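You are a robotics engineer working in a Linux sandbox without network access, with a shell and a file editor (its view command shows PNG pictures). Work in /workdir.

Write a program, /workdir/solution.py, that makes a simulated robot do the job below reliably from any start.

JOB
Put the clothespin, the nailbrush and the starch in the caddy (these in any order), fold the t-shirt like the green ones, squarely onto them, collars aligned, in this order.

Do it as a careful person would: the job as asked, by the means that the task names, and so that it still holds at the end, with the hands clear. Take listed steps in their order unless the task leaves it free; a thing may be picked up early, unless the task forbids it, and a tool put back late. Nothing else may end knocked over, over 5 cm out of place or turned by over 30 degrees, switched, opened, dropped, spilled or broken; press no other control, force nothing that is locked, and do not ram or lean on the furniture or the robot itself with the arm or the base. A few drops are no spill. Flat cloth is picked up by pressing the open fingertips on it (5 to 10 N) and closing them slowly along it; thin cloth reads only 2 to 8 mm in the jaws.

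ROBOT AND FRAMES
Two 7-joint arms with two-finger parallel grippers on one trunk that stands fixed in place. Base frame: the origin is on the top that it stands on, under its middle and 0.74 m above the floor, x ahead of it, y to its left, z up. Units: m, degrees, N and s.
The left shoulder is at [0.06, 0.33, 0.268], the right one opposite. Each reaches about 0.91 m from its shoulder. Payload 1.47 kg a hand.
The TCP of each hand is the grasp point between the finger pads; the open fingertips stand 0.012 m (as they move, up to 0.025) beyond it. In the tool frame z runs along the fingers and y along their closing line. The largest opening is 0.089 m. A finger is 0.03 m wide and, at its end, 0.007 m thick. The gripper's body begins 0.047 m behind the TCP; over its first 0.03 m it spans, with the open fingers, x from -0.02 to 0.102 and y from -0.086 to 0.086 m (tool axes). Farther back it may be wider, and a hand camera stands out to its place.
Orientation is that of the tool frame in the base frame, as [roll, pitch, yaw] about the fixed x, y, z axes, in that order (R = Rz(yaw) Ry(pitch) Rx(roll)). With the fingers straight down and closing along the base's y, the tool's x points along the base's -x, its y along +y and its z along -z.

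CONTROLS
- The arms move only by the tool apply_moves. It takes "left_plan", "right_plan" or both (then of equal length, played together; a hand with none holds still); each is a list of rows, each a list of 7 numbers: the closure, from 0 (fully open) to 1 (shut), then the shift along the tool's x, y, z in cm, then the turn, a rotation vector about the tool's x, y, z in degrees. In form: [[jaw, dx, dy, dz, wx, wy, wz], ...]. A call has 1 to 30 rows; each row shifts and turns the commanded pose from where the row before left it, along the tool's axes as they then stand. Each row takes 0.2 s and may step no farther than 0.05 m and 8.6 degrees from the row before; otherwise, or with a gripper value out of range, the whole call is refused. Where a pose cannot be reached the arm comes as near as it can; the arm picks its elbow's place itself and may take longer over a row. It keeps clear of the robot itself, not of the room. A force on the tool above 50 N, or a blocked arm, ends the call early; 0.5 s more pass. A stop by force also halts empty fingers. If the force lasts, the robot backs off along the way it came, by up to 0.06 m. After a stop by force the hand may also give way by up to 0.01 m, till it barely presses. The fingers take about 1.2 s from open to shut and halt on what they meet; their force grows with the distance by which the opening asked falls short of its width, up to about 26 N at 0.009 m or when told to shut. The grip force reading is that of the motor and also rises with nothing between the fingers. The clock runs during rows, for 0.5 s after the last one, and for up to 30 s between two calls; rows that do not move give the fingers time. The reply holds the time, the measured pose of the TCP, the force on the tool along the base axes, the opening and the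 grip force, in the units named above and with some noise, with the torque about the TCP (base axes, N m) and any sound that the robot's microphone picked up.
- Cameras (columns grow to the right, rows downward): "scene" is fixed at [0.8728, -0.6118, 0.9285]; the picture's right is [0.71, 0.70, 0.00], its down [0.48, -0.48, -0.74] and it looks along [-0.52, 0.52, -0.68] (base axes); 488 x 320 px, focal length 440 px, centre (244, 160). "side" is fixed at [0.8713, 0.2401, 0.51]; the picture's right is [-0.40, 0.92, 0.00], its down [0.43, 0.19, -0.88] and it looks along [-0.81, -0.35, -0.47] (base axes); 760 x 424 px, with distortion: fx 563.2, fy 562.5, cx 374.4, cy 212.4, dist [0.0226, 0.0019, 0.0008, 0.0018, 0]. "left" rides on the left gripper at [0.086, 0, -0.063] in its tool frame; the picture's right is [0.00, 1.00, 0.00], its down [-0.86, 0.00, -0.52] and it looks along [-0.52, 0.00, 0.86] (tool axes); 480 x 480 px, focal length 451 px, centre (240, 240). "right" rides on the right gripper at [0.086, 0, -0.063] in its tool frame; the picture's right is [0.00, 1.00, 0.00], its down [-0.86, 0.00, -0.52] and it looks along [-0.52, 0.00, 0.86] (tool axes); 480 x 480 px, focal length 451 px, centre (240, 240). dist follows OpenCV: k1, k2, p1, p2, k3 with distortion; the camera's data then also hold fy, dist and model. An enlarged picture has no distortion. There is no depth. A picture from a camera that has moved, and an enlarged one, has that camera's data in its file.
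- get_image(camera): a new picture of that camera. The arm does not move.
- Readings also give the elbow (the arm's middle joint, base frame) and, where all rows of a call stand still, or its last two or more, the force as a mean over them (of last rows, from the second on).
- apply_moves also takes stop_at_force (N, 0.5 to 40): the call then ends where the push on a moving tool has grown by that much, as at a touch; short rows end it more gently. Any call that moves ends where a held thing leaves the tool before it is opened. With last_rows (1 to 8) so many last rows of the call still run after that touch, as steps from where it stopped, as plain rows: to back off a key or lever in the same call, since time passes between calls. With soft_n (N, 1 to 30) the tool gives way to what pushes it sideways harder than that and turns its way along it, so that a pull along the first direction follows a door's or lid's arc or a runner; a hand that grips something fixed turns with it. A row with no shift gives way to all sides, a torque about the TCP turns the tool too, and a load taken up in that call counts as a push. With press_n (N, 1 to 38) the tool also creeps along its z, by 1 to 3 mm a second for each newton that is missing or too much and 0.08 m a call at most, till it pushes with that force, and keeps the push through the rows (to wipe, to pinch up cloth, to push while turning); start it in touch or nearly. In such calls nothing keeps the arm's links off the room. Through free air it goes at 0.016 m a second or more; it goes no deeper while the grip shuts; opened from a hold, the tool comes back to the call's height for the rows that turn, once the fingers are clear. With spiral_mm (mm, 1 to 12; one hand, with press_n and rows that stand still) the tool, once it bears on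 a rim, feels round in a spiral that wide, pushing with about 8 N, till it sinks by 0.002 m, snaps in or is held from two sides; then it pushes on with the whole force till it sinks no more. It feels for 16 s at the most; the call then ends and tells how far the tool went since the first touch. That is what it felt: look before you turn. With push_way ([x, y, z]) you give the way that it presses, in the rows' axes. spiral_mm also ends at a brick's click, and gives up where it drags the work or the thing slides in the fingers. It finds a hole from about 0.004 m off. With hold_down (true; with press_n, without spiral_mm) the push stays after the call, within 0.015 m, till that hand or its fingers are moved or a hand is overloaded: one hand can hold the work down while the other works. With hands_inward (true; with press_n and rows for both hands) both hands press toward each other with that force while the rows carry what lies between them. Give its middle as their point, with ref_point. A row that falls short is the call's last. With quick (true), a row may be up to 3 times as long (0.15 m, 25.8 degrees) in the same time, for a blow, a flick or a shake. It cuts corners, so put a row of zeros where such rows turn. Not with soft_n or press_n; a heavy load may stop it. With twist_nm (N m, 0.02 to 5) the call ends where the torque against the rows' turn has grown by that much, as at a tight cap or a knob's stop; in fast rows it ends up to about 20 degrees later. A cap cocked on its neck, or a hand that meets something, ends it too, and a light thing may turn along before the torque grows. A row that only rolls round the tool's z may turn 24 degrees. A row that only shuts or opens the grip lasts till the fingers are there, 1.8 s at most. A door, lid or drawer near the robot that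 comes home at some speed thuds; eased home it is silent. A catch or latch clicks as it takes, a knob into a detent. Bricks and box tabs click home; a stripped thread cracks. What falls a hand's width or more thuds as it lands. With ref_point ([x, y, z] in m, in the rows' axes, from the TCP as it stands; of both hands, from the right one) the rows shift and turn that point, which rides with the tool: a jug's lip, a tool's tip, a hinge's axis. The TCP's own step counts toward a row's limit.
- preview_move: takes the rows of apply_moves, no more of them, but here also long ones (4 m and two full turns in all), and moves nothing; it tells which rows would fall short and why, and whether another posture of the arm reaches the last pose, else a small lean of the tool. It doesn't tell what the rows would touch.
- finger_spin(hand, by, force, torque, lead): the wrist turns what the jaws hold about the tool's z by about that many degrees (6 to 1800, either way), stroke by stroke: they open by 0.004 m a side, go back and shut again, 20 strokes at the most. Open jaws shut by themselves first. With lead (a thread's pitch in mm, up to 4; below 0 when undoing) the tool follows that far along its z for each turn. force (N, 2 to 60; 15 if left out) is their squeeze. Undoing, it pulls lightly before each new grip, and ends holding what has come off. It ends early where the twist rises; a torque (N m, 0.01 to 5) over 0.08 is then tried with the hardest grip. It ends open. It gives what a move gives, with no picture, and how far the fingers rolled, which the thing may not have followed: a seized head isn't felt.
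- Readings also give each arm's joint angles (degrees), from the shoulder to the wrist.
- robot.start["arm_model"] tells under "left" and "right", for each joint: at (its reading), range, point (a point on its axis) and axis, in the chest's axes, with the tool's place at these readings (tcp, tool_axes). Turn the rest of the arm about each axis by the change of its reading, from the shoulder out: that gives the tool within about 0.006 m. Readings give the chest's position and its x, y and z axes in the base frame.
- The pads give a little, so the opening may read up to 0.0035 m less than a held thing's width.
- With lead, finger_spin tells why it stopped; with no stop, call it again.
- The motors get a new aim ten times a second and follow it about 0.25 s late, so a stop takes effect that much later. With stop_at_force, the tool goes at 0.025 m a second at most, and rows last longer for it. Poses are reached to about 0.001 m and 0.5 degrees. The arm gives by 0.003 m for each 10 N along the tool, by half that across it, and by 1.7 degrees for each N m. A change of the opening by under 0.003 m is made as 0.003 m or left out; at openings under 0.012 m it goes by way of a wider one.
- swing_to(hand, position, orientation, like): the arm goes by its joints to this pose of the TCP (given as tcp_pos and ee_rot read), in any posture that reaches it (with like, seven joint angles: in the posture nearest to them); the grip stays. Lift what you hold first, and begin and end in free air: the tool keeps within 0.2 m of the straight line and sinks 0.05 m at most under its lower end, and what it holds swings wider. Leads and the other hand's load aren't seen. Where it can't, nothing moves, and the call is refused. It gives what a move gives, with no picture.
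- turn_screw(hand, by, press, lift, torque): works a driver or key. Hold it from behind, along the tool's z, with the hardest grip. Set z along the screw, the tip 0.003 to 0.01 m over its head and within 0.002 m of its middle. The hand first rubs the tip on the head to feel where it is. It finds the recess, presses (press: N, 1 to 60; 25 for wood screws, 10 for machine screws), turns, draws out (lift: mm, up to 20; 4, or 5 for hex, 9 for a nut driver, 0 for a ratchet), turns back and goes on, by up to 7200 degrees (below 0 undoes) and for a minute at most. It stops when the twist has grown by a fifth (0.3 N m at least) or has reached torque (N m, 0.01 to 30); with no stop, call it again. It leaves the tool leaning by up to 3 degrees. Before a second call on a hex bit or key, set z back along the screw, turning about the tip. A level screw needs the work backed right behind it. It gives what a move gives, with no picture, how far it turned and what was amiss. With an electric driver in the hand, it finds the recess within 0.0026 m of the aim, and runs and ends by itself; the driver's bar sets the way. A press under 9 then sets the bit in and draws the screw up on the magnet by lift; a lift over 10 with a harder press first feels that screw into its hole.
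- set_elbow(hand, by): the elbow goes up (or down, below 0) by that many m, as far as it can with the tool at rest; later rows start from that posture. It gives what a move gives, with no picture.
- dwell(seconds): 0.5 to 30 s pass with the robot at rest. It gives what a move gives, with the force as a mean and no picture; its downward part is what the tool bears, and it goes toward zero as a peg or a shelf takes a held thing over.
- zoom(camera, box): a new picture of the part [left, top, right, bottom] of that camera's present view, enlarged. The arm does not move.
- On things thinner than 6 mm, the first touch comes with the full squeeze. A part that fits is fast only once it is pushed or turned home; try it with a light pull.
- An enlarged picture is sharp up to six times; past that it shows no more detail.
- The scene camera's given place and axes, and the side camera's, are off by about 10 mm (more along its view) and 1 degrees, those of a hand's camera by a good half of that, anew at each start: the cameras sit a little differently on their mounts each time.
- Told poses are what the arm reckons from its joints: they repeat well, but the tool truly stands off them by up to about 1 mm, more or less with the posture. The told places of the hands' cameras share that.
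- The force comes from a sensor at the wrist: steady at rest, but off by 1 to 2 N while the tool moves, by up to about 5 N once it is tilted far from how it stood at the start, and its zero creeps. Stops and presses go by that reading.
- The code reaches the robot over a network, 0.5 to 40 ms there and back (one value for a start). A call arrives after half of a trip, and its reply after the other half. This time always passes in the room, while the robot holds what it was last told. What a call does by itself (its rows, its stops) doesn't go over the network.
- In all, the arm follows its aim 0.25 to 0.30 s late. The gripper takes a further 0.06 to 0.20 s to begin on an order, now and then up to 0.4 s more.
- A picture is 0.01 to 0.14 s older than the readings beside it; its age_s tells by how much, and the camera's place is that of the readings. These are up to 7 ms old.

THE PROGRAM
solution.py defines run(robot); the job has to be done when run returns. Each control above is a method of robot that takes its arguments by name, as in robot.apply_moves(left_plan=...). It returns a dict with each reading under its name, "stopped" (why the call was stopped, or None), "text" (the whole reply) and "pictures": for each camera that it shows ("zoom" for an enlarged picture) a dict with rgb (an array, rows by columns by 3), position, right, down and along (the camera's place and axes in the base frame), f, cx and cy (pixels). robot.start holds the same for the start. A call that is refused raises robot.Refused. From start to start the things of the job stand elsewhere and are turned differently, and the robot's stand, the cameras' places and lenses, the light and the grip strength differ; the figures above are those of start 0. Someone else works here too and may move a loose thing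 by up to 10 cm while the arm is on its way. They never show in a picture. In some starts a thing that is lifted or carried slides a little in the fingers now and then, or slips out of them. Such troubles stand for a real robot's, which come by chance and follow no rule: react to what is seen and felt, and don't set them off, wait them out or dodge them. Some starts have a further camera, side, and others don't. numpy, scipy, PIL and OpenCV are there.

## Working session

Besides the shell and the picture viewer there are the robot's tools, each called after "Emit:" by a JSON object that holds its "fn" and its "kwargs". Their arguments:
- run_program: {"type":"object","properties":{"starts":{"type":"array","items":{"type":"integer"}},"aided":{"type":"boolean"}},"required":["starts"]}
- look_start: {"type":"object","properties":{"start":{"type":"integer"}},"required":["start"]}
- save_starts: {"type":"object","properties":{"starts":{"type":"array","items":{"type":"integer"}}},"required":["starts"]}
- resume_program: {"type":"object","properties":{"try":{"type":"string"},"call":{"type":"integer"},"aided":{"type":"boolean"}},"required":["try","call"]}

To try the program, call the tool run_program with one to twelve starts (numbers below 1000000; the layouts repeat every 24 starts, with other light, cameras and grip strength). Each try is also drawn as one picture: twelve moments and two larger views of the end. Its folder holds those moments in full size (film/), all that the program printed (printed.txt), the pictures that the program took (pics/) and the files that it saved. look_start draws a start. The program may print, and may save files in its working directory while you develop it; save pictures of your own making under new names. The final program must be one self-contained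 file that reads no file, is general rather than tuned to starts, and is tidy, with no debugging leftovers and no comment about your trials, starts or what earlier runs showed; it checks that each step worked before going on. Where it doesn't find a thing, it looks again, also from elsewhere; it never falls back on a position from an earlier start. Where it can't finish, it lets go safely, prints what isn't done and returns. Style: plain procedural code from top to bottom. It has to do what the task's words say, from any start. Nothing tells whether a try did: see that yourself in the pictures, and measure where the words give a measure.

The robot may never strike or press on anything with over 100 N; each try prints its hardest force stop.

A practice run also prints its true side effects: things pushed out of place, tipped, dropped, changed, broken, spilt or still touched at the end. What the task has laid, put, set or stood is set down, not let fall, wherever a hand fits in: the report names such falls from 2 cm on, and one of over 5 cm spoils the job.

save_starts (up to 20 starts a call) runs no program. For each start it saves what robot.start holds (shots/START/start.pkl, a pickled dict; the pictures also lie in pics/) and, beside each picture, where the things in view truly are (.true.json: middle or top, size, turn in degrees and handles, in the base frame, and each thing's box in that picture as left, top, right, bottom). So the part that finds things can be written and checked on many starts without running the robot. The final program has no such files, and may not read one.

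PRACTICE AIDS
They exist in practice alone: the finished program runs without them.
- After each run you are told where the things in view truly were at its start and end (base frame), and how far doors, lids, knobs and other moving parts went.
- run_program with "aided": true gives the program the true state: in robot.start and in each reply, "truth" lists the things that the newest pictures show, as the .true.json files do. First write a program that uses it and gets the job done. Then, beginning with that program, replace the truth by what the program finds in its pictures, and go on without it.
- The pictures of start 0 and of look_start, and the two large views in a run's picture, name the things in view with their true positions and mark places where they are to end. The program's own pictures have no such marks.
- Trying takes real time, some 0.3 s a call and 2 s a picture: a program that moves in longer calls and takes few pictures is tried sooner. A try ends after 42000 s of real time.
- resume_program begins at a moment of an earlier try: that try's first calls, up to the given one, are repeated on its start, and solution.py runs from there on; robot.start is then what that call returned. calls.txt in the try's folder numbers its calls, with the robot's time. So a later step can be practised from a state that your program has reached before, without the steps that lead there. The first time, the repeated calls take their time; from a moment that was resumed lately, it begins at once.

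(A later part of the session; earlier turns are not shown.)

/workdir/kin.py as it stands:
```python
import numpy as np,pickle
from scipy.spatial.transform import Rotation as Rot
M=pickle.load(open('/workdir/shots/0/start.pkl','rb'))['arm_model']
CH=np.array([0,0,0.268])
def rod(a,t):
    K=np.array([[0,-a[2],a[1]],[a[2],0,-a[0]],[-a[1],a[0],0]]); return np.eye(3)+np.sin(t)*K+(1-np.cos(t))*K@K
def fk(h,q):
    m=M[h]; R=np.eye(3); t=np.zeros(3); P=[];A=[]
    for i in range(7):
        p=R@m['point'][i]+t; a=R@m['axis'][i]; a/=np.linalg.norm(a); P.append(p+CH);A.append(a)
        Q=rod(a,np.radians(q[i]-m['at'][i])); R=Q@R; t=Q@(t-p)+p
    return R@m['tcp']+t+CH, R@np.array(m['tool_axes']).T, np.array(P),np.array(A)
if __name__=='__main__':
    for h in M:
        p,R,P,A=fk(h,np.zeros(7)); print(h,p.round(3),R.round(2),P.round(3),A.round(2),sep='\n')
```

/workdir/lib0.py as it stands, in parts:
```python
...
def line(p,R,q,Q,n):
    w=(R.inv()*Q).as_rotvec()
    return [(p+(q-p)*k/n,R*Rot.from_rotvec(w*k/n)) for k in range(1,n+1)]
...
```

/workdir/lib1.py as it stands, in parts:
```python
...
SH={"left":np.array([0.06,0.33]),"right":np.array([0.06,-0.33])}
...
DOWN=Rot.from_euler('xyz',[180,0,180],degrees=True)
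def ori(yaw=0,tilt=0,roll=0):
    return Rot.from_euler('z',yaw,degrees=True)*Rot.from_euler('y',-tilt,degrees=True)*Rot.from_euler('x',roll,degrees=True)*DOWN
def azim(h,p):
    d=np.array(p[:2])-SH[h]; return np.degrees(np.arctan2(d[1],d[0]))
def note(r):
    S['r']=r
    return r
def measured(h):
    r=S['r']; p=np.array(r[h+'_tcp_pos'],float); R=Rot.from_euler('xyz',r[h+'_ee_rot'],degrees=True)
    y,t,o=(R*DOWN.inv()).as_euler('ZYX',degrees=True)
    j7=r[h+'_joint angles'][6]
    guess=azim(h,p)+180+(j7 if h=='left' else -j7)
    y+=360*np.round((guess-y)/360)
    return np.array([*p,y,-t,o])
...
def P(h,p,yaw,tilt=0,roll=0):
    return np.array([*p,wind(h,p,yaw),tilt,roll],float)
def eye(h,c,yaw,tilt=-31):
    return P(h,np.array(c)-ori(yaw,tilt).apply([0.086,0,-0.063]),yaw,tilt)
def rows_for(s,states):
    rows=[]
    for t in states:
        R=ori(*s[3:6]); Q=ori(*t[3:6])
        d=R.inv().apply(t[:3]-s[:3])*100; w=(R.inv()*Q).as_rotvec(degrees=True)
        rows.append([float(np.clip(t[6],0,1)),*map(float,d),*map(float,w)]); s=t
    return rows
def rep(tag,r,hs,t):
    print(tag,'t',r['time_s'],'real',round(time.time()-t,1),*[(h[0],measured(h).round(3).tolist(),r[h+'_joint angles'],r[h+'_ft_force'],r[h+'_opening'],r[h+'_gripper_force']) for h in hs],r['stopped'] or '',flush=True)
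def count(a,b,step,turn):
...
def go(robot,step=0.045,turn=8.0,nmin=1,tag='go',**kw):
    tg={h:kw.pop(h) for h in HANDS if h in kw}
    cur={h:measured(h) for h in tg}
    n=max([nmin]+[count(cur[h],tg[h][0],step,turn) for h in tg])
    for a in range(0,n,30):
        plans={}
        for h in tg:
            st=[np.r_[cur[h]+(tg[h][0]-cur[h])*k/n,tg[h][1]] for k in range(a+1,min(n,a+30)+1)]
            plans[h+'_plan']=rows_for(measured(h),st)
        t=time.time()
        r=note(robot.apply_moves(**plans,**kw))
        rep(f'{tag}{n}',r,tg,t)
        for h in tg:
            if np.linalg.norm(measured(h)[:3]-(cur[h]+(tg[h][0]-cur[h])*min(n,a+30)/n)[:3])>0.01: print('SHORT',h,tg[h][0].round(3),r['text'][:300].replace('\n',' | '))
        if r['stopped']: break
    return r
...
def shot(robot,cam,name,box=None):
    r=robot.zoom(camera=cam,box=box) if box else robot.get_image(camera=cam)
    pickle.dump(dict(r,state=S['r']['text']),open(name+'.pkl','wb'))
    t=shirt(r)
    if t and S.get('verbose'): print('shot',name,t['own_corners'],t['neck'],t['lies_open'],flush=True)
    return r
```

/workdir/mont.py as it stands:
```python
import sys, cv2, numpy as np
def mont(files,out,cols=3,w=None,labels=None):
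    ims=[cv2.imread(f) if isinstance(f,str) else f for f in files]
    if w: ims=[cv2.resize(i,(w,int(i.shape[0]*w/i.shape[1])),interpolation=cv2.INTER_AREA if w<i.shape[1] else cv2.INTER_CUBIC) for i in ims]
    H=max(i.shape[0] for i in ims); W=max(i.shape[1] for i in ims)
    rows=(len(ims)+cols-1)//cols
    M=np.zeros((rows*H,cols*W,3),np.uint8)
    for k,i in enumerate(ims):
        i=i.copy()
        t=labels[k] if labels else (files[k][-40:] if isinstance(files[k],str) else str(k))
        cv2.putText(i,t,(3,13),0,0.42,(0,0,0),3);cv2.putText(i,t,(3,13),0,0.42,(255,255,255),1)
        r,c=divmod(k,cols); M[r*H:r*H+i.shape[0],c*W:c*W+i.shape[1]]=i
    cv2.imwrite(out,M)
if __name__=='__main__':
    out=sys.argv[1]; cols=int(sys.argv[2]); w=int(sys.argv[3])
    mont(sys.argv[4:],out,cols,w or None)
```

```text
truly, at the start (base frame, m): clothespin middle [0.498, -0.208, 0.008], turned 140.0 degrees; line caddy top [0.337, -0.231, 0.004], turned 13.0 degrees; nailbrush middle [0.335, -0.007, 0.012], turned -102.0 degrees; starch middle [0.472, -0.049, 0.013], turned -101.0 degrees; yellow t-shirt middle [0.292, 0.266, 0.024], its own corners (two of the hem, then the upper outer ends) [[0.298, 0.236, 0.001], [0.311, 0.258, 0.001], [0.271, 0.316, 0.001], [0.372, 0.246, 0.007]], the middle of its top edge [0.232, 0.269, 0.01], 24% lying open; caddy middle [0.337, -0.231, 0.021], turned 13.0 degrees
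truly, at the end (base frame, m): clothespin middle [0.498, -0.208, 0.008], turned 140.0 degrees; line caddy top [0.337, -0.231, 0.004], turned 13.0 degrees; nailbrush middle [0.335, -0.007, 0.012], turned -102.0 degrees; starch middle [0.472, -0.049, 0.013], turned -101.0 degrees; yellow t-shirt middle [0.292, 0.266, 0.024], its own corners (two of the hem, then the upper outer ends) [[0.298, 0.236, 0.001], [0.311, 0.258, 0.001], [0.271, 0.316, 0.001], [0.372, 0.246, 0.007]], the middle of its top edge [0.232, 0.269, 0.01], 24% lying open; caddy middle [0.337, -0.231, 0.021], turned 13.0 degrees; folded green t-shirt middle [0.323, 0.623, 0.031], turned 58.0 degrees; folded green t-shirt middle [0.331, 0.625, 0.01], turned 55.0 degrees
/workdir/runs/004_start11 2
go12 t 3.2 real 10.5 ('l', [0.299, 0.592, 0.521, 89.9, -31.0, -0.1], [70.0, -27.2, -96.7, 54.1, 1.6, 136.1, -113.2], [-0.1, -0.5, 0.5], 0.0888, 0.0) ('r', [0.3, -0.191, 0.522, 270.1, -30.9, 0.2], [34.8, -39.6, -16.0, 107.8, 18.7, 98.2, -64.1], [-0.2, 0.3, 0.6], 0.0888, 0.0) 
go10 t 6.6 real 11.2 ('l', [0.272, 0.179, 0.522, 135.1, -31.0, 0.2], [-6.9, -56.2, 9.0, 117.7, 29.2, 94.0, -36.9], [-0.4, -0.4, 0.4], 0.0888, 0.1) ('r', [0.271, -0.548, 0.522, 224.8, -30.8, -0.4], [21.2, -45.2, -44.8, 92.8, -2.9, 107.5, -64.0], [-0.6, 0.5, 0.7], 0.0888, 0.1) 
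go10 t 8.3 real 5.5 ('l', [0.248, 0.287, 0.438, 162.1, -30.6, 0.4], [-18.1, -75.9, 3.4, 138.3, 20.4, 91.3, -29.2], [-0.3, -0.6, -0.1], 0.0888, 0.0) ('r', [0.293, -0.395, 0.437, 197.4, -30.8, -0.5], [-4.1, -64.5, -13.6, 135.9, 3.2, 81.1, -30.3], [-0.5, -0.5, -0.6], 0.0888, 0.1) stopped in row 6 (left hand): the arm was blocked (forearm on something outside); the commanded pose is now the measured one
SHORT left [  0.211   0.436   0.322 200.    -31.      0.   ] time_s: 8.3 | left_tcp_pos: [0.2478, 0.2872, 0.4383] | left_ee_rot: [179.6, -30.6, -17.9] | left_ft_force: [-0.3, -0.6, -0.1] | left_wrist_torque: [0.07, -0.05, 0.06] | left_opening: 0.0888 | left_gripper_force: 0.0 | left_joint angles: [-18.1, -75.9, 3.4, 138.3, 20.4, 91.3, -29.2] | left_elbow: [-0.1971, 0.243, 0.
SHORT right [  0.321  -0.186   0.322 160.    -31.      0.   ] time_s: 8.3 | left_tcp_pos: [0.2478, 0.2872, 0.4383] | left_ee_rot: [179.6, -30.6, -17.9] | left_ft_force: [-0.3, -0.6, -0.1] | left_wrist_torque: [0.07, -0.05, 0.06] | left_opening: 0.0888 | left_gripper_force: 0.0 | left_joint angles: [-18.1, -75.9, 3.4, 138.3, 20.4, 91.3, -29.2] | left_elbow: [-0.1971, 0.243, 0.
go14 t 11.7 real 9.1 ('l', [0.3, 0.426, 0.374, 269.8, -10.2, 0.1], [-70.4, -57.3, 29.5, 130.0, 18.4, 94.7, 41.2], [-0.1, 0.2, 0.3], 0.0888, 0.0) ('r', [0.36, -0.281, 0.331, 90.0, -5.2, 0.0], [-45.5, -47.5, 38.2, 128.9, 22.2, 90.1, 73.3], [-0.1, -0.1, -0.1], 0.0888, 0.1)

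start 12: the program ran to its end; ended at 14 s after 12 calls; force stops 0; side effects: none; picture: runs/004_start12/film.png
truly, at the start (base frame, m): clothespin middle [0.377, -0.276, 0.008], turned -8.0 degrees; line caddy top [0.235, -0.235, 0.004], turned 90.0 degrees; nailbrush middle [0.384, -0.117, 0.012], turned 10.0 degrees; starch middle [0.486, -0.223, 0.013], turned 167.0 degrees; yellow t-shirt middle [0.241, 0.055, 0.024], its own corners (two of the hem, then the upper outer ends) [[0.253, 0.026, 0.001], [0.261, 0.05, 0.001], [0.21, 0.099, 0.001], [0.324, 0.052, 0.007]], the middle of its top edge [0.181, 0.045, 0.01], 23% lying open; caddy middle [0.235, -0.235, 0.021], turned 90.0 degrees
truly, at the end (base frame, m): clothespin middle [0.377, -0.276, 0.008], turned -8.0 degrees; line caddy top [0.235, -0.235, 0.004], turned 90.0 degrees; nailbrush middle [0.384, -0.117, 0.012], turned 10.0 degrees; starch middle [0.486, -0.223, 0.013], turned 167.0 degrees; yellow t-shirt middle [0.241, 0.055, 0.024], its own corners (two of the hem, then the upper outer ends) [[0.253, 0.026, 0.001], [0.261, 0.05, 0.001], [0.21, 0.099, 0.001], [0.324, 0.052, 0.007]], the middle of its top edge [0.181, 0.045, 0.01], 23% lying open; caddy middle [0.235, -0.235, 0.021], turned 90.0 degrees; folded green t-shirt middle [0.228, 0.548, 0.031], turned 92.0 degrees; folded green t-shirt middle [0.228, 0.556, 0.01], turned 89.0 degrees
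/workdir/runs/004_start12 2
go14 t 3.4 real 12.8 ('l', [0.299, 0.591, 0.522, 89.9, -30.9, -0.2], [-42.2, 13.6, -26.7, 51.0, 28.1, 143.2, -141.2], [0.4, -0.4, 0.2], 0.0889, 0.1) ('r', [0.3, -0.191, 0.522, 269.9, -30.9, 0.1], [49.2, -43.0, -21.7, 108.4, 11.5, 95.7, -56.3], [0.1, 0.1, 0.1], 0.0889, 0.1) 
go10 t 6.8 real 12.7 ('l', [0.271, 0.18, 0.522, 135.0, -31.0, 0.4], [-45.4, -62.5, 13.6, 114.2, 48.2, 114.1, -57.8], [0.5, 0.3, -0.5], 0.0889, 0.0) ('r', [0.272, -0.548, 0.522, 225.1, -31.1, -0.1], [32.3, -53.4, -43.6, 92.7, -11.1, 108.5, -54.8], [0.1, -0.3, 0.2], 0.0889, 0.0) 
go10 t 10.3 real 12.3 ('l', [0.211, 0.435, 0.322, 200.3, -31.3, -0.2], [-54.3, -92.7, -1.6, 162.2, 15.3, 84.0, -32.2], [0.5, 0.9, -0.3], 0.0889, 0.0) ('r', [0.32, -0.187, 0.322, 160.0, -31.1, -0.2], [-4.8, -66.6, 35.2, 149.8, 14.6, 65.8, 35.5], [-0.1, -0.1, -0.3], 0.0889, 0.0) 
go10 t 13.8 real 13.0 ('l', [0.3, 0.426, 0.374, 269.8, -9.8, -0.2], [-74.6, -59.0, 30.8, 129.6, 20.5, 96.2, 38.1], [0.2, 0.7, -0.2], 0.0889, 0.0) ('r', [0.361, -0.279, 0.329, 89.8, -5.2, 0.2], [-40.0, -44.5, 35.9, 129.3, 19.2, 88.3, 77.3], [0.1, 0.1, 0.0], 0.0889, 0.1)

start 15: the program ran to its end; ended at 9 s after 12 calls; force stops 0; side effects: none; picture: runs/004_start15/film.png
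truly, at the start (base frame, m): clothespin middle [0.441, -0.28, 0.008], turned -170.0 degrees; line caddy top [0.348, -0.127, 0.004], turned -47.0 degrees; nailbrush middle [0.528, -0.105, 0.012], turned 100.0 degrees; starch middle [0.54, -0.283, 0.013], turned -93.0 degrees; yellow t-shirt middle [0.301, 0.176, 0.024], its own corners (two of the hem, then the upper outer ends) [[0.31, 0.147, 0.001], [0.321, 0.17, 0.001], [0.275, 0.224, 0.001], [0.383, 0.165, 0.007]], the middle of its top edge [0.241, 0.173, 0.01], 23% lying open; caddy middle [0.348, -0.127, 0.021], turned -47.0 degrees
truly, at the end (base frame, m): clothespin middle [0.441, -0.28, 0.008], turned -170.0 degrees; line caddy top [0.348, -0.127, 0.004], turned -47.0 degrees; nailbrush middle [0.528, -0.105, 0.012], turned 100.0 degrees; starch middle [0.54, -0.283, 0.013], turned -93.0 degrees; yellow t-shirt middle [0.301, 0.176, 0.024], its own corners (two of the hem, then the upper outer ends) [[0.31, 0.147, 0.001], [0.321, 0.17, 0.001], [0.275, 0.224, 0.001], [0.383, 0.165, 0.007]], the middle of its top edge [0.241, 0.173, 0.01], 23% lying open
.521, 135.1, -31.0, 0.3], [-3.6, -56.0, 8.3, 118.1, 27.5, 92.8, -35.0], [0.6, -0.6, -0.5], 0.0888, 0.1) ('r', [0.271, -0.549, 0.522, 225.3, -31.3, 0.6], [23.9, -48.0, -44.4, 93.6, -5.3, 106.8, -61.7], [-0.2, 0.4, 0.8], 0.0888, 0.0) 
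go10 t 7.8 real 4.9 ('l', [0.266, 0.213, 0.496, 143.6, -31.0, 0.8], [-6.5, -62.1, 6.5, 124.7, 25.1, 91.8, -32.3], [0.2, -0.7, -0.5], 0.0888, 0.1) ('r', [0.279, -0.5, 0.497, 217.2, -30.5, 0.0], [14.1, -53.0, -34.7, 108.8, -3.9, 97.8, -52.0], [0.4, 1.3, 0.0], 0.0888, 0.1) stopped in row 3 (left hand): the arm was blocked (upper arm on something outside); the commanded pose is now the measured one
SHORT left [  0.211   0.436   0.322 200.    -31.      0.   ] time_s: 7.8 | left_tcp_pos: [0.2664, 0.2128, 0.4965] | left_ee_rot: [179.2, -31.0, -36.4] | left_ft_force: [0.2, -0.7, -0.5] | left_wrist_torque: [0.09, 0.01, 0.05] | left_opening: 0.0888 | left_gripper_force: 0.1 | left_joint angles: [-6.5, -62.1, 6.5, 124.7, 25.1, 91.8, -32.3] | left_elbow: [-0.1729, 0.2979, 0.45
SHORT right [  0.321  -0.186   0.322 160.    -31.      0.   ] time_s: 7.8 | left_tcp_pos: [0.2664, 0.2128, 0.4965] | left_ee_rot: [179.2, -31.0, -36.4] | left_ft_force: [0.2, -0.7, -0.5] | left_wrist_torque: [0.09, 0.01, 0.05] | left_opening: 0.0888 | left_gripper_force: 0.1 | left_joint angles: [-6.5, -62.1, 6.5, 124.7, 25.1, 91.8, -32.3] | left_elbow: [-0.1729, 0.2979, 0.45
go17 t 8.7 real 3.9 ('l', [0.267, 0.213, 0.494, 144.8, -30.5, 1.0], [-6.9, -62.1, 6.9, 124.9, 25.0, 91.8, -31.4], [0.3, -0.6, -0.3], 0.0888, 0.0) ('r', [0.279, -0.5, 0.496, 215.2, -30.4, -0.1], [12.8, -53.1, -33.9, 109.8, -3.9, 96.8, -50.6], [-0.3, 0.6, 0.8], 0.0888, 0.1) stopped in row 2 (left hand): the arm was blocked; the commanded pose is now the measured one
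SHORT left [  0.3     0.426   0.373 270.    -10.      0.   ] time_s: 8.7 | left_tcp_pos: [0.2674, 0.2132, 0.4944] | left_ee_rot: [179.0, -30.5, -35.2] | left_ft_force: [0.3, -0.6, -0.3] | left_wrist_torque: [0.07, 0.03, 0.02] | left_opening: 0.0888 | left_gripper_force: 0.0 | left_joint angles: [-6.9, -62.1, 6.9, 124.9, 25.0, 91.8, -31.4] | left_elbow: [-0.1719, 0.2958, 0.45
SHORT right [ 0.36 -0.28  0.33 90.   -5.    0.  ] time_s: 8.7 | left_tcp_pos: [0.2674, 0.2132, 0.4944] | left_ee_rot: [179.0, -30.5, -35.2] | left_ft_force: [0.3, -0.6, -0.3] | left_wrist_torque: [0.07, 0.03, 0.02] | left_opening: 0.0888 | left_gripper_force: 0.0 | left_joint angles: [-6.9, -62.1, 6.9, 124.9, 25.0, 91.8, -31.4] | left_elbow: [-0.1719, 0.2958, 0.45

start 16: the program ran to its end; ended at 18 s after 13 calls; force stops 0; side effects: none; picture: runs/004_start16/film.png
truly, at the start (base frame, m): clothespin middle [0.255, -0.332, 0.008], turned -47.0 degrees; line caddy top [0.185, -0.185, 0.004], turned 90.0 degrees; nailbrush middle [0.321, -0.07, 0.012], turned -39.0 degrees; starch middle [0.351, -0.18, 0.013], turned 78.0 degrees; yellow t-shirt middle [0.19, 0.16, 0.024], its own corners (two of the hem, then the upper outer ends) [[0.199, 0.131, 0.001], [0.21, 0.154, 0.001], [0.164, 0.208, 0.001], [0.272, 0.148, 0.007]], the middle of its top edge [0.13, 0.157, 0.01], 24% lying open; caddy middle [0.185, -0.185, 0.021], turned 90.0 degrees
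truly, at the end (base frame, m): clothespin middle [0.255, -0.332, 0.008], turned -47.0 degrees; line caddy top [0.185, -0.185, 0.004], turned 90.0 degrees; nailbrush middle [0.321, -0.07, 0.012], turned -39.0 degrees; starch middle [0.351, -0.18, 0.013], turned 78.0 degrees; yellow t-shirt middle [0.19, 0.16, 0.024], its own corners (two of the hem, then the upper outer ends) [[0.199, 0.131, 0.001], [0.21, 0.154, 0.001], [0.164, 0.208, 0.001], [0.272, 0.148, 0.007]], the middle of its top edge [0.13, 0.157, 0.01], 24% lying open; caddy middle [0.185, -0.185, 0.021], turned 90.0 degrees; folded green t-shirt middle [0.298, 0.602, 0.031], turned 117.0 degrees; folded green t-shirt middle [0.296, 0.614, 0.01], turned 115.0 degrees
/workdir/runs/004_start16 2
go34 t 6.6 real 22.9 ('l', [0.319, 0.526, 0.49, 79.2, -27.5, -0.1], [-11.7, -2.9, -36.1, 75.5, 16.3, 129.4, -140.3], [-0.4, -0.3, -0.1], 0.0889, 0.0) ('r', [0.296, -0.248, 0.502, 238.1, -27.5, -0.1], [26.7, -51.5, -11.7, 117.8, 8.4, 91.8, -38.7], [0.2, -0.3, 0.3], 0.0889, 0.1) 
go34 t 8.0 real 5.5 ('l', [0.3, 0.59, 0.522, 90.4, -30.5, 0.1], [-29.6, 15.7, -45.7, 50.6, 31.9, 144.9, -144.8], [-0.1, -0.1, -0.1], 0.0889, 0.2) ('r', [0.3, -0.191, 0.522, 270.0, -30.9, 0.1], [42.6, -41.2, -19.3, 108.2, 14.9, 96.6, -60.0], [0.0, 0.1, 0.2], 0.0889, 0.1) 
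go10 t 11.4 real 10.8 ('l', [0.27, 0.18, 0.524, 134.9, -31.1, 0.2], [-29.1, -59.5, 12.4, 115.4, 40.7, 104.8, -49.3], [-0.2, 0.0, -0.2], 0.0889, 0.0) ('r', [0.271, -0.549, 0.522, 224.9, -31.0, -0.1], [26.2, -49.1, -44.5, 93.0, -6.7, 107.6, -59.8], [0.2, 0.0, 0.6], 0.0889, 0.1) 
go10 t 14.9 real 9.2 ('l', [0.211, 0.435, 0.32, 200.0, -31.1, 0.1], [-55.0, -92.4, -1.7, 162.2, 15.8, 84.3, -33.3], [0.1, 0.0, -0.3], 0.0889, 0.1) ('r', [0.32, -0.187, 0.321, 160.3, -30.9, 0.2], [-10.6, -70.2, 38.1, 149.3, 20.6, 67.8, 29.9], [0.4, 0.0, 0.4], 0.0889, 0.1) 
go10 t 17.7 real 10.0 ('l', [0.3, 0.427, 0.373, 270.1, -9.8, 0.1], [-71.8, -57.6, 29.9, 129.9, 19.1, 95.1, 40.4], [-0.2, 0.2, -0.2], 0.0889, 0.0) ('r', [0.36, -0.28, 0.33, 90.2, -4.8, -0.1], [-47.2, -48.7, 38.9, 129.0, 23.6, 90.6, 71.6], [0.2, 0.2, 0.2], 0.0889, 0.1)

start 19: the program ran to its end; ended at 7 s after 12 calls; force stops 0; side effects: none; picture: runs/004_start19/film.png
truly, at the start (base frame, m): clothespin middle [0.428, 0.079, 0.008], turned 162.0 degrees; line caddy top [0.332, -0.141, 0.004], turned 135.0 degrees; nailbrush middle [0.485, -0.053, 0.012], turned 167.0 degrees; starch middle [0.559, -0.137, 0.013], turned 135.0 degrees; yellow t-shirt middle [0.098, 0.135, 0.024], its own corners (two of the hem, then the upper outer ends) [[0.119, 0.112, 0.001], [0.118, 0.138, 0.001], [0.053, 0.166, 0.001], [0.176, 0.161, 0.007]], the middle of its top edge [0.045, 0.104, 0.01], 24% lying open; caddy middle [0.332, -0.141, 0.021], turned 135.0 degrees
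truly, at the end (base frame, m): clothespin middle [0.428, 0.079, 0.008], turned 162.0 degrees; line caddy top [0.332, -0.141, 0.004], turned 135.0 degrees; nailbrush middle [0.485, -0.053, 0.012], turned 167.0 degrees; starch middle [0.559, -0.137, 0.013], turned 135.0 degrees; yellow t-shirt middle [0.098, 0.135, 0.024], its own corners (two of the hem, then the upper outer ends) [[0.119, 0.112, 0.001], [0.118, 0.138, 0.001], [0.053, 0.166, 0.001], [0.176, 0.161, 0.007]], the middle of its top edge [0.045, 0.104, 0.01], 24% lying open
 | left_wrist_torque: [-0.11, 0.07, 0.0] | left_opening: 0.0889 | left_gripper_force: 0.0 | left_joint angles: [55.3, -21.4, -89.1, 63.0, 7.8, 132.4, -113.3] | left_elbow: [0.0431, 0.4471, 0.5
go14 t 5.2 real 3.7 ('l', [0.295, 0.566, 0.524, 93.3, -30.7, -0.2], [52.7, -20.8, -87.4, 64.3, 8.2, 131.6, -113.7], [-0.4, 1.4, -0.7], 0.0889, 0.0) ('r', [0.3, -0.21, 0.522, 267.3, -30.8, 0.0], [37.7, -42.0, -18.7, 108.4, 15.5, 98.2, -61.1], [0.1, 0.2, 0.3], 0.0889, 0.0) stopped in row 2 (right hand): the arm was blocked (upper arm on something outside); the commanded pose is now the measured one
SHORT left [  0.211   0.436   0.322 200.    -31.      0.   ] time_s: 5.2 | left_tcp_pos: [0.2949, 0.566, 0.5241] | left_ee_rot: [-179.8, -30.7, -86.7] | left_ft_force: [-0.4, 1.4, -0.7] | left_wrist_torque: [-0.19, 0.01, 0.04] | left_opening: 0.0889 | left_gripper_force: 0.0 | left_joint angles: [52.7, -20.8, -87.4, 64.3, 8.2, 131.6, -113.7] | left_elbow: [0.04, 0.443, 0.543
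SHORT right [  0.321  -0.186   0.322 160.    -31.      0.   ] time_s: 5.2 | left_tcp_pos: [0.2949, 0.566, 0.5241] | left_ee_rot: [-179.8, -30.7, -86.7] | left_ft_force: [-0.4, 1.4, -0.7] | left_wrist_torque: [-0.19, 0.01, 0.04] | left_opening: 0.0889 | left_gripper_force: 0.0 | left_joint angles: [52.7, -20.8, -87.4, 64.3, 8.2, 131.6, -113.7] | left_elbow: [0.04, 0.443, 0.543
go23 t 7.0 real 6.8 ('l', [0.295, 0.563, 0.521, 97.2, -30.0, -0.3], [42.8, -17.8, -82.1, 68.4, 10.8, 128.9, -113.7], [0.2, 0.9, -0.8], 0.0889, 0.2) ('r', [0.31, -0.203, 0.521, 263.1, -29.7, -0.9], [36.5, -40.1, -17.3, 107.7, 15.3, 96.9, -57.8], [-0.1, -0.3, 0.2], 0.0889, 0.1) stopped in row 2 (right hand): the arm was blocked (upper arm on something outside); the commanded pose is now the measured one
SHORT left [  0.3     0.426   0.373 270.    -10.      0.   ] time_s: 7.0 | left_tcp_pos: [0.2952, 0.5632, 0.5212] | left_ee_rot: [-179.7, -30.0, -82.8] | left_ft_force: [0.2, 0.9, -0.8] | left_wrist_torque: [-0.16, 0.05, 0.0] | left_opening: 0.0889 | left_gripper_force: 0.2 | left_joint angles: [42.8, -17.8, -82.1, 68.4, 10.8, 128.9, -113.7] | left_elbow: [0.0351, 0.424, 0.5
SHORT right [ 0.36 -0.28  0.33 90.   -5.    0.  ] time_s: 7.0 | left_tcp_pos: [0.2952, 0.5632, 0.5212] | left_ee_rot: [-179.7, -30.0, -82.8] | left_ft_force: [0.2, 0.9, -0.8] | left_wrist_torque: [-0.16, 0.05, 0.0] | left_opening: 0.0889 | left_gripper_force: 0.2 | left_joint angles: [42.8, -17.8, -82.1, 68.4, 10.8, 128.9, -113.7] | left_elbow: [0.0351, 0.424, 0.5
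```

```bash
cd /workdir
grep -E "^(dw|swing|\{)" runs/004_start5/printed.txt | cut -c1-600
cat > rect.py <<'E'
import numpy as np,cv2,pickle
def rect(p,x0,x1,y0,y1,res,z=0):
    xs=np.arange(x0,x1,res); ys=np.arange(y0,y1,res)
    X=np.zeros((len(xs),len(ys),3)); X[...,0]=xs[:,None]; X[...,1]=ys[None]; X[...,2]=z
    d=X-p['position']; zz=d@p['along']; mx=d@p['right']/zz*p['f']+p['cx']-0.5; my=d@p['down']/zz*p['f']+p['cy']-0.5
    h,w=p['rgb'].shape[:2]
    ok=(zz>0)&(mx>=0)&(mx<=w-1)&(my>=0)&(my<=h-1)
    return cv2.remap(np.ascontiguousarray(p['rgb'][...,::-1]),mx.astype('f4'),my.astype('f4'),cv2.INTER_LINEAR),ok,mx,my
def pic(f):
    r=pickle.load(open(f,'rb')); return list(r['pictures'].values())[0]
E
python3 - <<'E'
from rect import *
from mont import mont
ims=[];lab=[]
for s in (0,1,3,5,6,7,9,11,12,15,16,19):
    best=None
    for n in ('L0','L1','R0','R1'):
        p=pic(f'runs/004_start{s}/{n}.pkl'); im,ok,mx,my=rect(p,-0.1,0.75,-0.8,0.95,0.00275)
        sc=np.where(ok&~((my>320)&((mx<90)|(mx>390))),1000-np.hypot(mx-240,my-240),0)
        if best is None: best=sc*0; M=im*0
        M[sc>best]=im[sc>best]; best=np.maximum(best,sc)
    for x in np.arange(0,0.75,0.1): cv2.line(M,(0,int((x+0.1)/0.00275)),(8,int((x+0.1)/0.00275)),(0,255,255))
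    for y in np.arange(-0.8,0.95,0.1): cv2.line(M,(int((y+0.8)/0.00275),300),(int((y+0.8)/0.00275),310 if abs(y)>0.01 else 280),(0,255,255))
    ims.append(M);lab.append(str(s))
mont(ims,'view/a.png',3,None,lab)
E
```

```text
{'stopped': None, 'text': 'right hand would fall short: row 2, 3 (row 2: the arm is stretched; short by 0.014 m and 0.0 degrees; no clear posture reaches the last pose from here)', 'right hand would fall short': 'row 2, 3 (row 2: the arm is stretched; short by 0.014 m and 0.0 degrees; no clear posture reaches the last pose from here)'}
swing t 13.5 real 8.8 ('r', [0.42, -0.33, 0.15, 179.9, 0.2, -0.1], [24.9, -16.2, -24.7, 145.9, -8.8, 49.4, 6.9], [0.2, 0.0, -0.1], 0.0888, 0.1) 
dw t 17.9 real 0.0 ('r', [0.42, -0.33, 0.012, 180.0, -0.3, -0.1], [25.4, 8.1, -23.6, 151.9, 9.4, 20.7, -6.9], [-0.5, 0.5, 0.8], 0.0888, 0.0) 
dw t 21.9 real 0.0 ('r', [0.421, -0.329, 0.021, 180.0, 0.1, 0.1], [25.7, 6.5, -24.4, 151.5, 6.6, 22.7, -4.6], [0.1, 0.1, 0.6], 0.0621, 0.3) 
dw t 25.7 real 0.0 ('r', [0.42, -0.33, 0.024, 180.0, 0.1, 0.1], [25.6, 5.6, -24.6, 151.8, 5.7, 23.3, -4.1], [0.3, -0.2, 0.4], 0.044, 0.1) 
dw t 29.4 real 0.0 ('r', [0.42, -0.33, 0.025, 180.0, 0.1, 0.1], [25.6, 5.3, -24.6, 151.8, 5.3, 23.5, -3.7], [-0.2, -0.3, 0.2], 0.0267, 0.0) 
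dw t 33.2 real 0.0 ('r', [0.42, -0.33, 0.025, 180.0, -0.0, -0.2], [25.2, 5.3, -24.3, 151.8, 6.1, 23.4, -4.7], [0.2, -0.1, 0.3], 0.0127, 0.0) 
dw t 37.0 real 0.0 ('r', [0.42, -0.33, 0.024, 180.0, -0.0, -0.2], [25.1, 5.5, -24.2, 151.8, 6.3, 23.3, -4.8], [0.1, -0.1, 0.4], 0.0, 22.1) 
```

View /workdir/view/a.png

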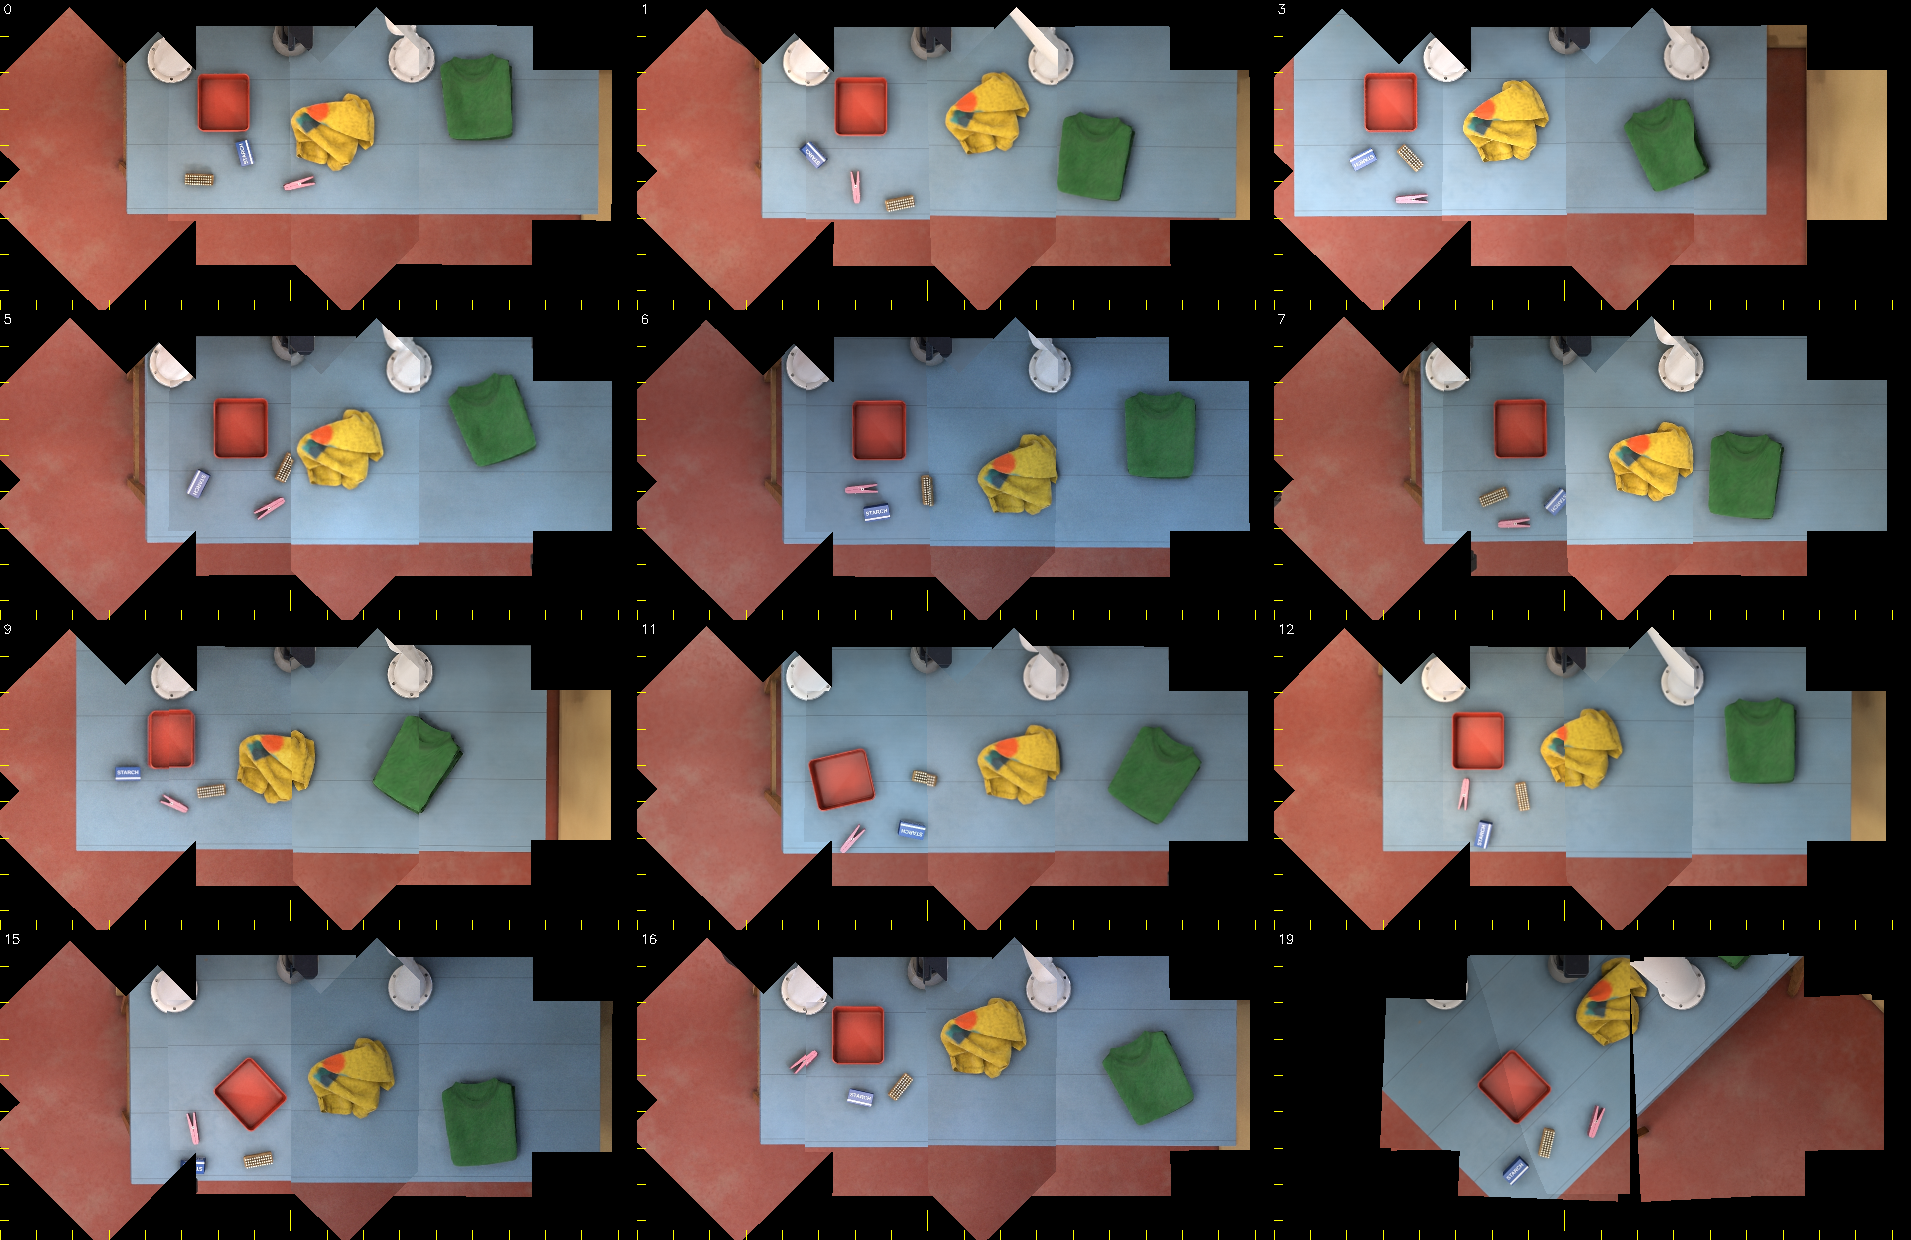

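```bash
cd /workdir
python3 - <<'E'
import re
s=open('lib1.py').read()
s=s.replace("def rep(","""def log(*a):
    with open('log.txt','a') as f: print(*a,file=f)
def rep(""").replace("    print(tag,'t'","    log(tag,'t'").replace(",r['stopped'] or '',flush=True)",",r['stopped'] or '')").replace("print('SHORT',h,tg[h][0].round(3),r['text'][:300].replace('\\n',' | '))","log('SHORT',h,tg[h][0].round(3),[l for l in r['text'].split('\\n') if 'short' in l])").replace("print('shot',name,t['own_corners'],t['neck'],t['lies_open'],flush=True)","log('shot',name,t['own_corners'],t['neck'],t['lies_open'])")
s+='''
def elbow_out(h,s):
    z=ori(*s[3:6]).apply([0,0,1]); sh=np.r_[SH[h],0.268]
    f=s[:3]-0.247*z-sh; u=f-(f@z)*z; w=f-0.076*u/np.linalg.norm(u)
    D=np.linalg.norm(w); e=np.arctan2(w[2],np.hypot(*w[:2]))
    return D,0.2977*np.cos(e+np.arccos(np.clip((0.2977**2+D*D-0.351**2)/(2*0.2977*D),-1,1)))
def startno():
    import os
    return int(os.getcwd().split('start')[-1])
'''
open('lib1.py','w').write(s)
from lib1 import *
for h,c,y,t in (('left',(0.36,0.5,0.6),90,-31),('left',(0.36,0.12,0.62),0,-31),('left',(0.1,0.6,0.55),150,-45),('left',(0.0,0.58,0.55),190,-31),('right',(0.4,-0.15,0.62),-30,-35),('right',(0.38,-0.5,0.6),-90,-31),('right',(0.33,0.05,0.6),0,-31)):
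    s=eye(h,c,y,t); print(h,c,s.round(2),np.round(elbow_out(h,s),3),round(s[3]-azim(h,s)))
E
cat lib1.py > solution.py; cat >> solution.py <<'E'
def short(robot,**kw):
    r=robot.preview_move(**kw); return r['text'][:170]
def chain(h,*ss):
    cur=measured(h); out=[]; c=cur
    for s in ss:
        out+=[np.r_[c+(s-c)*k/6,0.7] for k in range(1,7)]; c=s
    return rows_for(cur,out)
def run(robot):
    note(robot.start); n=startno()
    if n==2:
        for az in (-45,0,60):
          for r in (0.13,0.16,0.19,0.22):
            for rel in (60,90,180,270):
              for lean in (0,25):
                a=np.radians(az); d=np.array([np.cos(a),np.sin(a),0]); p=np.r_[SH['left'],0.025]+r*d
                R=Rot.from_rotvec(np.radians(lean)*np.array([-d[1],d[0],0]))*ori(az+rel)
                y,t,o=(R*DOWN.inv()).as_euler('ZYX',degrees=True); s=P('left',p,y,-t,o); s0=s.copy(); s0[:3]=np.r_[SH['left'],0.1]+0.35*d
                log('near',az,r,rel,lean,short(robot,left_plan=chain('left',s0,s)))
    if n==4:
        for yl,yr in ((0,0),(180,180),(270,90),(90,-90),(315,45),(225,135)):
            for d in (0.06,0.09,0.12,0.15,0.18,0.22):
                a=chain('left',P('left',[0.38,0.2,0.2],yl),P('left',[0.38,d/2,0.03],yl)); b=chain('right',P('right',[0.38,-0.2,0.2],yr),P('right',[0.38,-d/2,0.03],yr))
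                log('pair',yl,yr,d,short(robot,left_plan=a,right_plan=b))
        for x in (0.02,0.05,0.08,0.11):
            for y in (0,0.05,0.1):
                log('mast',x,y,short(robot,left_plan=chain('left',P('left',[0.3,0.1,0.1],180),P('left',[x,y,0.03],180))))
    views=[((0.36,0.5,0.6),90,-31,(0.4,-0.15,0.62),-30,-35),
           ((0.36,0.12,0.62),0,-31,(0.38,-0.5,0.6),-90,-31)]
    for k,(a,ay,at,b,by,bt) in enumerate(views):
        go(robot,left=(eye('left',a,ay,at),0),right=(eye('right',b,by,bt),0))
        shot(robot,'left',f'L{k}'); shot(robot,'right',f'R{k}')
    if n==19:
        go(robot,left=(eye('left',(0.36,0.5,0.6),90,-31),0))
        go(robot,left=(eye('left',(0.1,0.6,0.55),150,-31),0)); shot(robot,'left','L2')
E
```

```text
left (0.36, 0.5, 0.6) [  0.36   0.54   0.5   90.   -31.     0.  ] [0.602 0.088] 55
left (0.36, 0.12, 0.62) [  0.4    0.12   0.52   0.   -31.     0.  ] [0.668 0.203] 32
left (0.1, 0.6, 0.55) [ 9.0e-02  6.1e-01  4.4e-01  1.5e+02 -4.5e+01  0.0e+00] [0.489 0.001] 65
left (0.0, 0.58, 0.55) [-4.0e-02  5.7e-01  4.5e-01  1.9e+02 -3.1e+01  0.0e+00] [ 0.471 -0.07 ] 77
right (0.4, -0.15, 0.62) [ 4.3e-01 -1.7e-01  5.2e-01  3.3e+02 -3.5e+01  0.0e+00] [0.642 0.172] 306
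right (0.38, -0.5, 0.6) [  0.38  -0.54   0.5  270.   -31.     0.  ] [0.61  0.103] 303
right (0.33, 0.05, 0.6) [ 3.7e-01  5.0e-02  5.0e-01  3.6e+02 -3.1e+01  0.0e+00] [0.692 0.223] 309
```

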